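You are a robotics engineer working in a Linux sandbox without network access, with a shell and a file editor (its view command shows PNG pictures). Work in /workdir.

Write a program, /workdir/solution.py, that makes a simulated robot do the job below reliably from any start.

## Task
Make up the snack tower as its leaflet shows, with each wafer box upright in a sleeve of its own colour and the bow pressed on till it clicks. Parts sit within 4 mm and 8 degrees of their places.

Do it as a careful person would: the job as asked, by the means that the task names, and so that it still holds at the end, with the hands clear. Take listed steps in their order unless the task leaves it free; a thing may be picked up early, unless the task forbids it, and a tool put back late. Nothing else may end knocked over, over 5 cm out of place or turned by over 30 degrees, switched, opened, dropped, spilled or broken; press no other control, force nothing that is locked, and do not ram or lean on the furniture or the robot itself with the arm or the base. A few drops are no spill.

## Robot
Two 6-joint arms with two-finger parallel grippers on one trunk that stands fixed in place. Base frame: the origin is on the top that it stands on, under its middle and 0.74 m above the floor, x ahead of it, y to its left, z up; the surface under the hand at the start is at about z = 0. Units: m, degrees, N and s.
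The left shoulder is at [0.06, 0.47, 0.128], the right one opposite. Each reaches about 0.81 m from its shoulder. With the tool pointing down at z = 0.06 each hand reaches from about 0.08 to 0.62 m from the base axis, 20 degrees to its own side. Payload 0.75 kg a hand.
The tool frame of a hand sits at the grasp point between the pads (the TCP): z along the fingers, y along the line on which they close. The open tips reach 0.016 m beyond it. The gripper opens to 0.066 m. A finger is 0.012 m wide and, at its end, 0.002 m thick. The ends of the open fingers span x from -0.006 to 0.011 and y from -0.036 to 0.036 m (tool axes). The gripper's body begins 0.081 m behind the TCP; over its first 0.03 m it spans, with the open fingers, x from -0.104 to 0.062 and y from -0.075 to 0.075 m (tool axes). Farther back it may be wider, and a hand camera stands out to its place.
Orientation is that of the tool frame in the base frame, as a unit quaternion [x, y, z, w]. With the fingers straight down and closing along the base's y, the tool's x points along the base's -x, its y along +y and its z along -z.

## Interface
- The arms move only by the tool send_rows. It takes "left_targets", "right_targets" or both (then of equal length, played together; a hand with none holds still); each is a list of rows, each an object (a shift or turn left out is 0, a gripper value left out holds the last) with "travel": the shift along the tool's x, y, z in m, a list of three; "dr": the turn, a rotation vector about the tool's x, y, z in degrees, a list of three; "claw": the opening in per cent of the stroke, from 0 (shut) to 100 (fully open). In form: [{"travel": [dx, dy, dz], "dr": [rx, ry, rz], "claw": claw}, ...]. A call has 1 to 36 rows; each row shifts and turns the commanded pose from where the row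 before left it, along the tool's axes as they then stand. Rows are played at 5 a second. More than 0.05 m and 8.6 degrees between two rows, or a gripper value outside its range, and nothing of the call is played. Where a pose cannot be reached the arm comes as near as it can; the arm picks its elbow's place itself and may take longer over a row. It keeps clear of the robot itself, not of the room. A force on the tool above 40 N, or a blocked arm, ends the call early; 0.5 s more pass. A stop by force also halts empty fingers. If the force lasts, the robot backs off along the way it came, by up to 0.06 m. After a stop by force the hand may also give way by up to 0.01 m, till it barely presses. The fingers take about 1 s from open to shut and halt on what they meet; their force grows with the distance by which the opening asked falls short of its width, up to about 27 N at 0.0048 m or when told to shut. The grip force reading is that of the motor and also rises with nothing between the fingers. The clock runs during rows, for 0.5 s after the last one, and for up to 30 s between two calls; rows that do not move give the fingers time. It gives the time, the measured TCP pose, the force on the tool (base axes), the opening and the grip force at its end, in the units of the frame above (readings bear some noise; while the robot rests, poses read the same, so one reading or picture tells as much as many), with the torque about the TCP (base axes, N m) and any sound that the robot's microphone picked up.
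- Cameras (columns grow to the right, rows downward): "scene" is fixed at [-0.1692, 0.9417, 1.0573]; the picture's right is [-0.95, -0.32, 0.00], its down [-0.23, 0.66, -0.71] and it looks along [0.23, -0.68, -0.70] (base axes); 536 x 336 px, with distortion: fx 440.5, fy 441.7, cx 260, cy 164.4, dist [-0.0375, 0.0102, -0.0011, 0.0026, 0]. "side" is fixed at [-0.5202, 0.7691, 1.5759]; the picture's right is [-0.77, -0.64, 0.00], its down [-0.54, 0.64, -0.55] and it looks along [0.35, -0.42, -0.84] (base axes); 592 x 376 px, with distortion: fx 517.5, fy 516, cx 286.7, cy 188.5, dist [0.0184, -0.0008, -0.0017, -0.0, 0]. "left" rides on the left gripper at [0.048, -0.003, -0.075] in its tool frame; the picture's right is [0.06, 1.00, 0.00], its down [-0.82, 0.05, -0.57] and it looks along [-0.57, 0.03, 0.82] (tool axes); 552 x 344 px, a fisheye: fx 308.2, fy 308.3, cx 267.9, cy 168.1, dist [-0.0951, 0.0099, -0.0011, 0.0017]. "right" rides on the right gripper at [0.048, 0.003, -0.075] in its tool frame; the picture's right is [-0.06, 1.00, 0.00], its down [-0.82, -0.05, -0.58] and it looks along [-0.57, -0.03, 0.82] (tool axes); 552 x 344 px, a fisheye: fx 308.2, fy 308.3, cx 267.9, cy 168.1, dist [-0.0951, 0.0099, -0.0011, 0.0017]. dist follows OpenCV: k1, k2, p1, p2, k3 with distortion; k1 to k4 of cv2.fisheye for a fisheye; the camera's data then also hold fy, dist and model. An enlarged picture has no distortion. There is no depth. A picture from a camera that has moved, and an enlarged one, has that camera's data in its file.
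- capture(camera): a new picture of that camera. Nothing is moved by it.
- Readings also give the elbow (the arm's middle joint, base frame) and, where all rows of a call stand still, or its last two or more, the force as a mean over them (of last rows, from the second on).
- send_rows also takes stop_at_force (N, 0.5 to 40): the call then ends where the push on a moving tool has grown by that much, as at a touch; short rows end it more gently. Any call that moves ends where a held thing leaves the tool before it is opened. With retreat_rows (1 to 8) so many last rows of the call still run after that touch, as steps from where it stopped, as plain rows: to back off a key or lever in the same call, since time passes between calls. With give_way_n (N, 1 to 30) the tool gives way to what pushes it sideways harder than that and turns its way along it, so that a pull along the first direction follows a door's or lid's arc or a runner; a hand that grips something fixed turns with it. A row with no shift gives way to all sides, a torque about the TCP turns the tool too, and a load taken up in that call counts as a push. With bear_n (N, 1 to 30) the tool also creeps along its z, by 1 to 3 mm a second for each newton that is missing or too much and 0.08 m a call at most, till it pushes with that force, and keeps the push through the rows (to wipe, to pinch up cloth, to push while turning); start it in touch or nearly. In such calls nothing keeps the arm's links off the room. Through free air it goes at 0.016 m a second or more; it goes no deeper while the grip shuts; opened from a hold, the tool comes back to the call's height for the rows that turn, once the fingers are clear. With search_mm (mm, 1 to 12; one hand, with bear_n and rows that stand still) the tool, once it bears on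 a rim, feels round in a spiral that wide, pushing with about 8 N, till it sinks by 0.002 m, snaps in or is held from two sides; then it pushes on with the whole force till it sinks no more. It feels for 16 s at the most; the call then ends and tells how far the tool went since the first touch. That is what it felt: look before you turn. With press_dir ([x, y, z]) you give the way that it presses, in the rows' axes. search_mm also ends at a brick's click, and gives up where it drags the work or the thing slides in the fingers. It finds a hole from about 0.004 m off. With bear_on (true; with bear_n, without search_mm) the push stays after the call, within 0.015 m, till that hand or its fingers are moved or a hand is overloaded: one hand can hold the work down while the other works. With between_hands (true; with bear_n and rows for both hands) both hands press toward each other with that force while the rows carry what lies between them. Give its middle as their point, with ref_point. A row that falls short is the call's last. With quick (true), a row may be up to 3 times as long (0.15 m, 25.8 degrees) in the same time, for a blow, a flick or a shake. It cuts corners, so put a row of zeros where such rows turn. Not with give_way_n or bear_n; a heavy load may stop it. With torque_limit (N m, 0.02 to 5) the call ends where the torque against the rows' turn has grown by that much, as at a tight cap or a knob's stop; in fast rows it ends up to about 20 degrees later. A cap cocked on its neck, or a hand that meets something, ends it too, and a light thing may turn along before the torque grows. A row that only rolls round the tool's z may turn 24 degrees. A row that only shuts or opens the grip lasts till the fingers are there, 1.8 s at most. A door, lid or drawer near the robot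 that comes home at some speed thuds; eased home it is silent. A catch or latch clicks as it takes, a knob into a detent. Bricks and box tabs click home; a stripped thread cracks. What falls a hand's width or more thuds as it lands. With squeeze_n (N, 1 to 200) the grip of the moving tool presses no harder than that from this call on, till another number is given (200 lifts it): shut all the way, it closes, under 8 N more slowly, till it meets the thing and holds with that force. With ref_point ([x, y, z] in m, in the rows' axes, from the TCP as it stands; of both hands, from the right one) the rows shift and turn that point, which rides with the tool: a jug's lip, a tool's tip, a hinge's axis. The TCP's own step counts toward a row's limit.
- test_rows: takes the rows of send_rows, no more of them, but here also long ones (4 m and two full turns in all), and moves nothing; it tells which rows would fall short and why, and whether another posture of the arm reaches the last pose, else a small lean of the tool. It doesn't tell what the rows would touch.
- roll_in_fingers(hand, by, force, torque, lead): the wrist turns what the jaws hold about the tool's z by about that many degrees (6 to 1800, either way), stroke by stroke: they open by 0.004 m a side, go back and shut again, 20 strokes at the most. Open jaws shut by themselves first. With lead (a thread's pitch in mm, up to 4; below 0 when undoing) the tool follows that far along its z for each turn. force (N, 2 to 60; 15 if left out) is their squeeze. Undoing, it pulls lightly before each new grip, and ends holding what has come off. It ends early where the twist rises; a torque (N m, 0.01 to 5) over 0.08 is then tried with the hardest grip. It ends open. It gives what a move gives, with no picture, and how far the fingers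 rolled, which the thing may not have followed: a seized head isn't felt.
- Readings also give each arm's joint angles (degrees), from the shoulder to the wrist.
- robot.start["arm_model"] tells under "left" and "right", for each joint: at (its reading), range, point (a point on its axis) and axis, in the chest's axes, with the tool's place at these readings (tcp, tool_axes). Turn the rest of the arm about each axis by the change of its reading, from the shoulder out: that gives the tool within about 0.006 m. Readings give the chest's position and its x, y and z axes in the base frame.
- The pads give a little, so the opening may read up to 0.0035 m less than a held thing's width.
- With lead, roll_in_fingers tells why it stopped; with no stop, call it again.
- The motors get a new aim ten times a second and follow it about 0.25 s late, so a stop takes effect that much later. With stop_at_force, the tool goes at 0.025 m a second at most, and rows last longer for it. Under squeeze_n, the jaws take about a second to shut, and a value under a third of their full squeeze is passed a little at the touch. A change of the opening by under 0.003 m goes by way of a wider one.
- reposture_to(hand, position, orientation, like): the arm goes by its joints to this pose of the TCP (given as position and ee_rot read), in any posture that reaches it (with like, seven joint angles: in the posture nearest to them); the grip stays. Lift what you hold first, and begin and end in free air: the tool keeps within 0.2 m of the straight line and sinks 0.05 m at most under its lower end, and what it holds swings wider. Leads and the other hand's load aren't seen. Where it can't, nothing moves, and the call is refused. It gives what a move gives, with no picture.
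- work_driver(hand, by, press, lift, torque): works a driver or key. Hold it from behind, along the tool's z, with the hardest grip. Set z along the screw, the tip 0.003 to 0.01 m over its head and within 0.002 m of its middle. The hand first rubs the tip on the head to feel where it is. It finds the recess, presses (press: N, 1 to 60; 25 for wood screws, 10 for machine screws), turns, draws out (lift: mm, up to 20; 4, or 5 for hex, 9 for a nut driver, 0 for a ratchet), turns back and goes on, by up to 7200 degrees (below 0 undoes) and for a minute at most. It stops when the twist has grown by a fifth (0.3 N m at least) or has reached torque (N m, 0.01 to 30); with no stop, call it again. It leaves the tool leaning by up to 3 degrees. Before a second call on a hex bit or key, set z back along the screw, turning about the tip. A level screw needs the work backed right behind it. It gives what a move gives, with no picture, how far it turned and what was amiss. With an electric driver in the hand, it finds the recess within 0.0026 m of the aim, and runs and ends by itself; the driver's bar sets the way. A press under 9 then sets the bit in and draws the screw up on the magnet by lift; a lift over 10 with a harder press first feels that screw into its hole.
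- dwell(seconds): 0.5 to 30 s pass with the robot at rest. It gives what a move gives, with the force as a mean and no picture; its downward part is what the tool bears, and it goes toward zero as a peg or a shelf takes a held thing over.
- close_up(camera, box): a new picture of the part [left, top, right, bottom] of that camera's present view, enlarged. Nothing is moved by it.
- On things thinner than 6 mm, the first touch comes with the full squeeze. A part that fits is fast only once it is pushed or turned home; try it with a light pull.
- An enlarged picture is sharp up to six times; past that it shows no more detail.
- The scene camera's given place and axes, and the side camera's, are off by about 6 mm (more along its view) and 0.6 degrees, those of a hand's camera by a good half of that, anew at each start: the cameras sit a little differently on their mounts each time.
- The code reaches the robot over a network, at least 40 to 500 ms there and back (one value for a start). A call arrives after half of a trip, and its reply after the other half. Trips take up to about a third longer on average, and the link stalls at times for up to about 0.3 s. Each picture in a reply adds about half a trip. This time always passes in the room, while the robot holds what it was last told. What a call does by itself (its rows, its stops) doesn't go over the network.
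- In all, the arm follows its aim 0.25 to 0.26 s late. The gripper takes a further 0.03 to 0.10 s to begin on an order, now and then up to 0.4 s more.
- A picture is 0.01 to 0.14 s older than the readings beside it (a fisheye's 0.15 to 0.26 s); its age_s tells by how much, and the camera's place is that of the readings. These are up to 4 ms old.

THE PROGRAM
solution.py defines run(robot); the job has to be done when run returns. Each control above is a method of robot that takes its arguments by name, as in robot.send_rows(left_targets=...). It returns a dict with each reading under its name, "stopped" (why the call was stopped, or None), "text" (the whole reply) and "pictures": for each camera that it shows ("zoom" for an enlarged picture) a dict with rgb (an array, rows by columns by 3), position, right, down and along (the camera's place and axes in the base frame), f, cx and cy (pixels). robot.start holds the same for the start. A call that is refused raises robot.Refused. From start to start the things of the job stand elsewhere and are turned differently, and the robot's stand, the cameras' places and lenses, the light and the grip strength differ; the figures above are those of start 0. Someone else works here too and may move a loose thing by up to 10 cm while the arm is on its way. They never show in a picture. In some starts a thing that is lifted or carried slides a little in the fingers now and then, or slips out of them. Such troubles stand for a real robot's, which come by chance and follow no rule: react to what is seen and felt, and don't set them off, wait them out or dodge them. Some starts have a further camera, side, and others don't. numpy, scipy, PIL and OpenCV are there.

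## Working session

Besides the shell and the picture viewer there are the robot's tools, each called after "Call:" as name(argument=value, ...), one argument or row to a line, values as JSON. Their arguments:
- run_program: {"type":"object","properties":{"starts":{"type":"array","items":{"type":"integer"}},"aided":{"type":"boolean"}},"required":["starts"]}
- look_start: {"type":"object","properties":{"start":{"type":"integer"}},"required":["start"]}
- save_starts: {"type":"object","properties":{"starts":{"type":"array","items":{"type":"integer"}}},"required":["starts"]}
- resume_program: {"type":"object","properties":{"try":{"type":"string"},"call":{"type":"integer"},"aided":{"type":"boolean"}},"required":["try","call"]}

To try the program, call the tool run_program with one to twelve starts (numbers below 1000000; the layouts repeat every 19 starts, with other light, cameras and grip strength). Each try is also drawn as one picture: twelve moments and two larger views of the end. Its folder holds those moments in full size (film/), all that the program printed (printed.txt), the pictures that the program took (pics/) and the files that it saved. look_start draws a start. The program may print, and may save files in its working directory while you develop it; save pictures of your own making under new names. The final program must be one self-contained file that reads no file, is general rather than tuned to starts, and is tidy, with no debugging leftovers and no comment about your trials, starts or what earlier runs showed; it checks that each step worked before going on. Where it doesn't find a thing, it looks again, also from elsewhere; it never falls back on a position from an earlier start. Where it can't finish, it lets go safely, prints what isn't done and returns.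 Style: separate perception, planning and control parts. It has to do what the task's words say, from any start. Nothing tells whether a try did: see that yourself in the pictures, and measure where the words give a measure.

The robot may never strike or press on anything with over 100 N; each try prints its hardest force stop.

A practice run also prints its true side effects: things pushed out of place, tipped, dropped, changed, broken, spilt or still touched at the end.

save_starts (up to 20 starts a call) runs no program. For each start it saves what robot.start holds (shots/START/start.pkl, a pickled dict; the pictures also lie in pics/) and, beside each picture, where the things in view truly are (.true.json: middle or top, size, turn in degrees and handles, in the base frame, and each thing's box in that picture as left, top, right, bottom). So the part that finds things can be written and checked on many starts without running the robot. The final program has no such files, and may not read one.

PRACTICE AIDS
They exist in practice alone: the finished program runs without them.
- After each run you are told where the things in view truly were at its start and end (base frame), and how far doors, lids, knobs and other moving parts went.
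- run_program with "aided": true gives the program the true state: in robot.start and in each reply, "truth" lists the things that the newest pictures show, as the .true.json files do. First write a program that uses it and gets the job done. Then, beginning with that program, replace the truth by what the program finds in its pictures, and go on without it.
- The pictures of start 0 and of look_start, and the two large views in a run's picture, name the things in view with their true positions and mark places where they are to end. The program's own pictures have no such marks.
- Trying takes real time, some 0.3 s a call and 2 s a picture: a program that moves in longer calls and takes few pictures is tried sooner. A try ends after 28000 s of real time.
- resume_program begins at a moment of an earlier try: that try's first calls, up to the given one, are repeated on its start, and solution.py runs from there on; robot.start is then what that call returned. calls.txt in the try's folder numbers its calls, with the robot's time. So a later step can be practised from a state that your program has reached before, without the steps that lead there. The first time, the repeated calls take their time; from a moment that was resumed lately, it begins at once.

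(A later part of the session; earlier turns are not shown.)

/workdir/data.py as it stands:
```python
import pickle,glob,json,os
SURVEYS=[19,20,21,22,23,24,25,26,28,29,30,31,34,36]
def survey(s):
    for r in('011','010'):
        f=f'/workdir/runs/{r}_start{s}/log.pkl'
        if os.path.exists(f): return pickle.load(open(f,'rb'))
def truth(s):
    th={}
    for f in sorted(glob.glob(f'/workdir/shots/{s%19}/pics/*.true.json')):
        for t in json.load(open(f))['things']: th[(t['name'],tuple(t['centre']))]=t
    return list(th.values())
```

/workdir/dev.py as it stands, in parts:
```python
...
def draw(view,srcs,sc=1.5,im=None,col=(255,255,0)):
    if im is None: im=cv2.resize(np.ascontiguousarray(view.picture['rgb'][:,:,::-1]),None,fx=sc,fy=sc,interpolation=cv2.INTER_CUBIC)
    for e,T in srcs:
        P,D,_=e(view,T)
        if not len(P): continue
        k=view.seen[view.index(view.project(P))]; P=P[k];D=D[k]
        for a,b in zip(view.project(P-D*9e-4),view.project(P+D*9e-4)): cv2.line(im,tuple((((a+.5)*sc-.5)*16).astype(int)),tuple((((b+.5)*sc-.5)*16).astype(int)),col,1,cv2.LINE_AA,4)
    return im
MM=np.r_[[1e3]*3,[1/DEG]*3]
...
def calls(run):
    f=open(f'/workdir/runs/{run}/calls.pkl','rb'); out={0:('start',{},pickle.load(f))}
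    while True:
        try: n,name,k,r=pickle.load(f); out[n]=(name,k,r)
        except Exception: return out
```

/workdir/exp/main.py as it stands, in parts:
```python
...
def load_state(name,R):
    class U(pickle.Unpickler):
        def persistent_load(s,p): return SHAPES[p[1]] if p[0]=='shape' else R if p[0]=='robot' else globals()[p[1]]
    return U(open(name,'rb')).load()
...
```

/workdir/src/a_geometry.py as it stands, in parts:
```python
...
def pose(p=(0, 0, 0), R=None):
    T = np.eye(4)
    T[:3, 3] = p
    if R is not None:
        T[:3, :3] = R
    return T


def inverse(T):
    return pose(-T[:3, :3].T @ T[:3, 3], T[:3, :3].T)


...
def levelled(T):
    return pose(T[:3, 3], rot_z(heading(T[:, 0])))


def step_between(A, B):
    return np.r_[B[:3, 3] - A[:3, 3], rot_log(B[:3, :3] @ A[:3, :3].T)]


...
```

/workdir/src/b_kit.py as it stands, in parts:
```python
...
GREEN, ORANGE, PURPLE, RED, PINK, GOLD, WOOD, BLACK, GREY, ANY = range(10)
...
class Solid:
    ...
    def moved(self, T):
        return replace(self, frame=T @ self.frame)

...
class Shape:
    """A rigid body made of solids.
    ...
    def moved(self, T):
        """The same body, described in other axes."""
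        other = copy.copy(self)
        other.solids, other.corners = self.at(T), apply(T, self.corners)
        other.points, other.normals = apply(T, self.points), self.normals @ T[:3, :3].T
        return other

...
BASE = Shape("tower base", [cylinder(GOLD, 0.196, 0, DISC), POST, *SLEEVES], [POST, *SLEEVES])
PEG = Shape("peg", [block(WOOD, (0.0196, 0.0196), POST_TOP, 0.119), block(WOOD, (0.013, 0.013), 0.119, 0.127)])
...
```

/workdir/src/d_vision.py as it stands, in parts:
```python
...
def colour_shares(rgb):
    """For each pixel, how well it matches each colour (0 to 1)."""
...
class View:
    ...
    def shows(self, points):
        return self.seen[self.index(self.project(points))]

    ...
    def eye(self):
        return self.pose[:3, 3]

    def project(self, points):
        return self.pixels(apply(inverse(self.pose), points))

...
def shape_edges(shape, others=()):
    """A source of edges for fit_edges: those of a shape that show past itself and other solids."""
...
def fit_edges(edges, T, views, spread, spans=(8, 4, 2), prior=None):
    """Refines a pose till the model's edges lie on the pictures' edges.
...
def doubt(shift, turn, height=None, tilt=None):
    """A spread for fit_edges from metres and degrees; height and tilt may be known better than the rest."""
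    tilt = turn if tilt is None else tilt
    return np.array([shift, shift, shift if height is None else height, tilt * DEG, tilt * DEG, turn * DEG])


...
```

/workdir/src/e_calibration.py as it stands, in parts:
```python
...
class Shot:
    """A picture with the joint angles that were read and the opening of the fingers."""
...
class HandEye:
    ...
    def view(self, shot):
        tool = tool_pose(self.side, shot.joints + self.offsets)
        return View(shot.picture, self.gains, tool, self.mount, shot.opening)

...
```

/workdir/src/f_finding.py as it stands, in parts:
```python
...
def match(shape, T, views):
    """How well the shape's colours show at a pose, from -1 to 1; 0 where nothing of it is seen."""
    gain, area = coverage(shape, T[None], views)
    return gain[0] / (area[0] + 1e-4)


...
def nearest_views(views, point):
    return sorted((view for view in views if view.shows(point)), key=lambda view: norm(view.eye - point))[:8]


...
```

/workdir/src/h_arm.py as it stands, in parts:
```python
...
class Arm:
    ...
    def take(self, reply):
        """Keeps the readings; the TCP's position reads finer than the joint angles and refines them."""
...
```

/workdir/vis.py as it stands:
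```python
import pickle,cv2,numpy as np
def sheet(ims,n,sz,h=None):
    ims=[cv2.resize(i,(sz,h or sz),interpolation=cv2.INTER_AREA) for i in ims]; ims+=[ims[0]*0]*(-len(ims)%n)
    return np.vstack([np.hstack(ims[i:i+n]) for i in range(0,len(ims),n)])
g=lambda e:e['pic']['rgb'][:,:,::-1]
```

View /workdir/v/m.png

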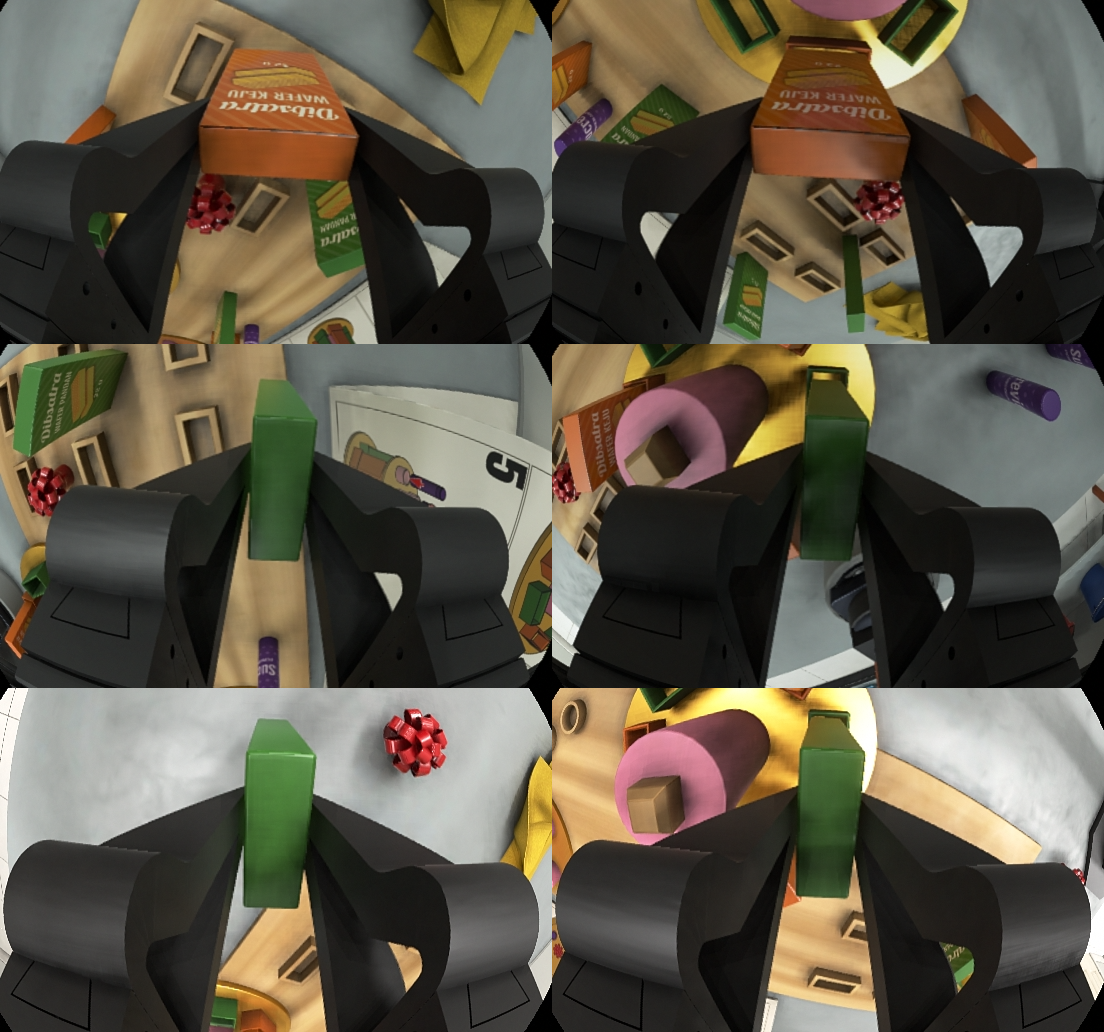

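```bash
cd /workdir && cat >> dev.py <<'EOF'
exec(open('/workdir/exp/main.py').read().split('def instrument')[0])
def state(run,n): return load_state(f'/workdir/runs/{run}/state_{n}.pkl',None)
def view_at(C,n,job):
    name,k,r=C[n]; arm=job.arms[k['camera']]; m=n
    while arm.side+'_position' not in C[m][2]: m-=1
    arm.take(C[m][2]); return arm.eye.view(Shot(r['pictures'][arm.side],arm.read,arm.opening))
def views_in(C,a,b,job): return [view_at(C,n,job) for n in range(a,b+1) if n in C and C[n][0]=='capture']
def show(ims,n=2,w=552,h=344): cv2.imwrite('/workdir/v/m.png',sheet(ims,n,w,h))
EOF
cat > t1.py <<'EOF'
from dev import *
run='014_start4'; C=calls(run); job=state(run,445); w=job.world
views=views_in(C,489,515,job); print(len(views),[s.filled for s in w.seats], w.base.pose[:3,3])
parts = [thing.shape.moved(inverse(w.base.pose) @ thing.pose) for thing in w.tower if thing.shape is not PEG]
whole = Shape("tower", [solid for part in parts for solid in part.solids],[solid for part in parts for solid in part.solids if solid.colour not in (GOLD, WOOD)])
vs=nearest_views(views,w.base.middle); T=levelled(w.base.pose)
print(match(whole,T,vs),[round(match(whole,T,[v]),2) for v in vs])
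print([round(match(BASE,T,[v]),2) for v in vs])
for v in vs:
    f=fit_edges(shape_edges(whole),T,[v],doubt(.005,4,.002,.2)); print(f.quality,f.samples,step_between(T,f.pose)*MM)
show([draw(v,[(shape_edges(whole),T)],1) for v in vs[:4]])
EOF
export OMP_NUM_THREADS=1 OPENBLAS_NUM_THREADS=1; python3 t1.py
```

```text
12 [np.True_, True, np.True_, False, np.True_, False, False, False, False, False, False, False] [ 0.19 -0.01  0.01]
0.49817647210798677 [np.float64(0.59), np.float64(0.39)]
[np.float64(0.27), np.float64(0.17)]
0.6895652795138568 451 [ 1.32  1.28 -0.73  0.01  0.03 -0.24]
0.632006135561083 469 [ 1.67  2.64 -0.91  0.17  0.24 -0.29]
```

View /workdir/v/m.png

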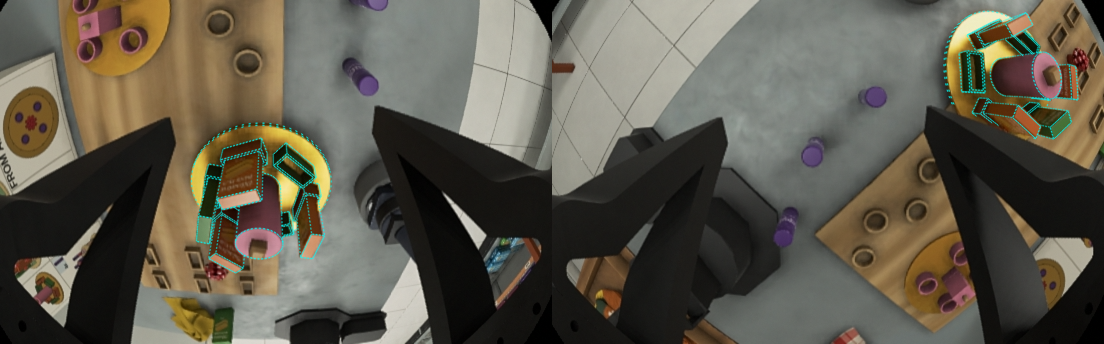

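```bash
cd /workdir && cat > t1.py <<'EOF'
from dev import *
run='014_start4'; C=calls(run); job=state(run,445); w=job.world
print([(n,C[n][0][:4]) for n in range(483,516)])
views=views_in(C,484,515,job); print(len(views))
for v in views: print(v.eye, v.shows(w.base.middle), v.project(w.base.middle))
for n in (483,515): print([t for t in C[n][2]['truth'] if t['name']=='tower base'])
EOF
export OMP_NUM_THREADS=1 OPENBLAS_NUM_THREADS=1; python3 t1.py
```

```text
[(483, 'send'), (484, 'send'), (485, 'repo'), (486, 'send'), (487, 'repo'), (488, 'send'), (489, 'send'), (490, 'capt'), (491, 'send'), (492, 'capt'), (493, 'send'), (494, 'capt'), (495, 'send'), (496, 'capt'), (497, 'send'), (498, 'capt'), (499, 'send'), (500, 'capt'), (501, 'send'), (502, 'send'), (503, 'capt'), (504, 'send'), (505, 'capt'), (506, 'send'), (507, 'send'), (508, 'capt'), (509, 'send'), (510, 'capt'), (511, 'send'), (512, 'capt'), (513, 'send'), (514, 'capt'), (515, 'send')]
12
[0.21 0.18 0.37] False [160.71 175.71]
[0.16 0.14 0.39] False [380.5   -9.38]
[0.05 0.26 0.4 ] False [ 45.83 181.27]
[0.05 0.38 0.38] False [ 29.7  142.37]
[0.4  0.45 0.39] False [339.58 388.86]
[0.43 0.38 0.39] False [443.83 366.39]
[ 0.18 -0.27  0.35] True [259.78 212.06]
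[ 0.12 -0.12  0.38] False [289.49 -25.82]
[ 0.05 -0.22  0.38] True [470.74  75.69]
[ 0.03 -0.21  0.38] False [450.2  218.67]
[ 0.16 -0.38  0.37] False [ 77.54 185.74]
[ 0.47 -0.39  0.38] False [322.62 366.03]
[{'name': 'tower base', 'centre': [0.188, -0.008, 0.073], 'size': [0.196, 0.196, 0.127], 'yaw': -103.0, 'tilt': 0, 'foot_top_z': [0.009, 0.136]}]
[{'name': 'tower base', 'centre': [0.188, -0.008, 0.073], 'size': [0.196, 0.196, 0.127], 'yaw': -103.0, 'tilt': 0, 'foot_top_z': [0.009, 0.136]}]
```

```bash
cd /workdir && cat > t1.py <<'EOF'
from dev import *
for s in range(19):
    for t in truth(s):
        if 'bow' in t['name']: print(s,t['centre'],t['size'],t['tilt'],t.get('foot_top_z'))
for s in (7,17):
    log=pickle.load(open(f'runs/007_start{s}/log.pkl','rb'))
    print([(i,e['tag'],e['thing']['name'] if e.get('thing') else None) for i,e in enumerate(log) if e.get('thing') and 'bow' in e['thing']['name']])
EOF
export OMP_NUM_THREADS=1 OPENBLAS_NUM_THREADS=1; python3 t1.py; ls start0/pics shots/0/pics
```

```text
0 [0.376, 0.02, 0.033] [0.042, 0.042, 0.047] 0 [0.009, 0.056]
1 [0.373, 0.15, 0.033] [0.042, 0.042, 0.047] 0 [0.009, 0.056]
2 [0.591, 0.326, 0.024] [0.042, 0.042, 0.047] 0 [0.0, 0.047]
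3 [0.422, -0.052, 0.033] [0.042, 0.042, 0.047] 0 [0.009, 0.056]
4 [0.267, 0.155, 0.033] [0.042, 0.042, 0.047] 0 [0.009, 0.056]
5 [0.422, 0.298, 0.024] [0.042, 0.042, 0.047] 0 [0.0, 0.047]
6 [0.442, 0.114, 0.033] [0.042, 0.042, 0.047] 0 [0.009, 0.056]
7 [0.248, 0.146, 0.033] [0.042, 0.042, 0.047] 0 [0.009, 0.056]
8 [0.405, -0.133, 0.033] [0.042, 0.042, 0.047] 0 [0.009, 0.056]
9 [0.454, 0.278, 0.033] [0.042, 0.042, 0.047] 0 [0.009, 0.056]
10 [0.433, -0.081, 0.033] [0.042, 0.042, 0.047] 0 [0.009, 0.056]
11 [0.285, 0.21, 0.033] [0.042, 0.042, 0.047] 0 [0.009, 0.056]
12 [0.17, 0.353, 0.024] [0.042, 0.042, 0.047] 0 [0.0, 0.047]
13 [0.512, 0.224, 0.024] [0.042, 0.042, 0.047] 0 [0.0, 0.047]
14 [0.045, 0.258, 0.024] [0.042, 0.042, 0.047] 0 [0.0, 0.047]
15 [0.343, 0.156, 0.033] [0.042, 0.042, 0.047] 0 [0.009, 0.056]
16 [0.165, -0.14, 0.033] [0.042, 0.042, 0.047] 0 [0.009, 0.056]
17 [0.421, -0.074, 0.033] [0.042, 0.042, 0.047] 0 [0.009, 0.056]
18 [0.455, 0.062, 0.033] [0.042, 0.042, 0.047] 0 [0.009, 0.056]
[(51, 'ribbon bow', 'ribbon bow'), (53, 'ribbon bow', 'ribbon bow'), (55, 'ribbon bow', 'ribbon bow'), (57, 'ribbon bow', 'ribbon bow')]
[(55, 'ribbon bow', 'ribbon bow'), (57, 'ribbon bow', 'ribbon bow'), (59, 'ribbon bow', 'ribbon bow'), (61, 'ribbon bow', 'ribbon bow')]
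shots/0/pics:
000_left.json
000_left.png
000_left.true.json
000_right.json
000_right.png
000_right.true.json
000_scene.json
000_scene.png
000_scene.true.json
000_side.json
000_side.png
000_side.true.json

start0/pics:
000_left.json
000_left.png
000_right.json
000_right.png
000_scene.json
000_scene.png
000_side.json
000_side.png
```

```bash
cd /workdir && cat > t1.py <<'EOF'
from dev import *
ims=[]
for s,idx in ((7,(51,53,55,57)),(17,(55,57,59,61))):
    log=pickle.load(open(f'runs/007_start{s}/log.pkl','rb'))
    for i in idx:
        e=log[i]; p=e['pic']; rgb=p['rgb']; sh=colour_shares(np.float32(rgb/255))[...,RED]>.5
        lab,n=ndimage.label(ndimage.binary_closing(sh,iterations=3)); k=np.argmax(np.bincount(lab.ravel())[1:])+1; y,x=np.array(ndimage.center_of_mass(lab==k)).astype(int)
        print(i,rgb.shape,p['along'],p['f'])
        P=np.pad(rgb,((70,70),(70,70),(0,0))); ims.append(np.ascontiguousarray(P[y:y+140,x:x+140,::-1]))
cv2.imwrite('v/m.png',np.vstack([np.hstack([cv2.resize(i,(280,280),interpolation=cv2.INTER_CUBIC) for i in ims[k:k+4]]) for k in (0,4)]))
EOF
export OMP_NUM_THREADS=1 OPENBLAS_NUM_THREADS=1; python3 t1.py
```

```text
51 (552, 552, 3) [-0.48 -0.14 -0.87] 1699.1
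53 (552, 552, 3) [ 0.59 -0.37 -0.71] 1614.8
55 (552, 552, 3) [ 0.62  0.41 -0.67] 1383.1
57 (552, 552, 3) [-0.3  -0.18 -0.93] 1376.8
55 (552, 552, 3) [ 0.32  0.14 -0.94] 1677.8
57 (552, 552, 3) [ 0.59 -0.42 -0.69] 1684.8
59 (552, 552, 3) [ 0.41  0.62 -0.67] 1792.6
61 (552, 552, 3) [ 0.58  0.31 -0.75] 1410.6
```

View /workdir/v/m.png

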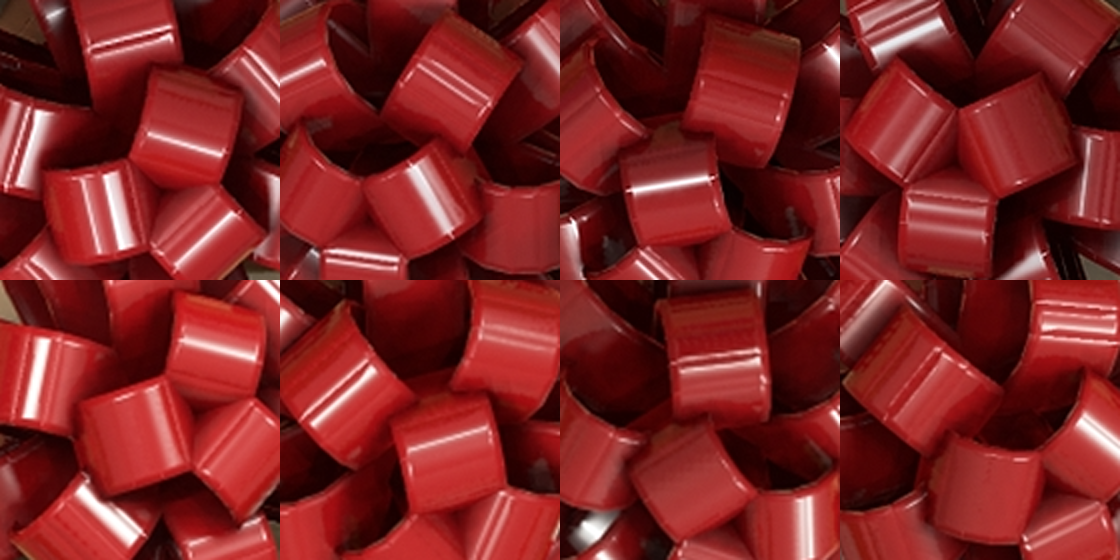

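```bash
cd /workdir && cat > t1.py <<'EOF'
from dev import *
ims=[]
for s,idx in ((7,(53,55)),(17,(57,59))):
    log=pickle.load(open(f'runs/007_start{s}/log.pkl','rb'))
    for i in idx: ims.append(np.ascontiguousarray(log[i]['pic']['rgb'][:,:,::-1]))
show(ims,4,280,280)
EOF
export OMP_NUM_THREADS=1 OPENBLAS_NUM_THREADS=1; python3 t1.py
```

```text
(no output)
```

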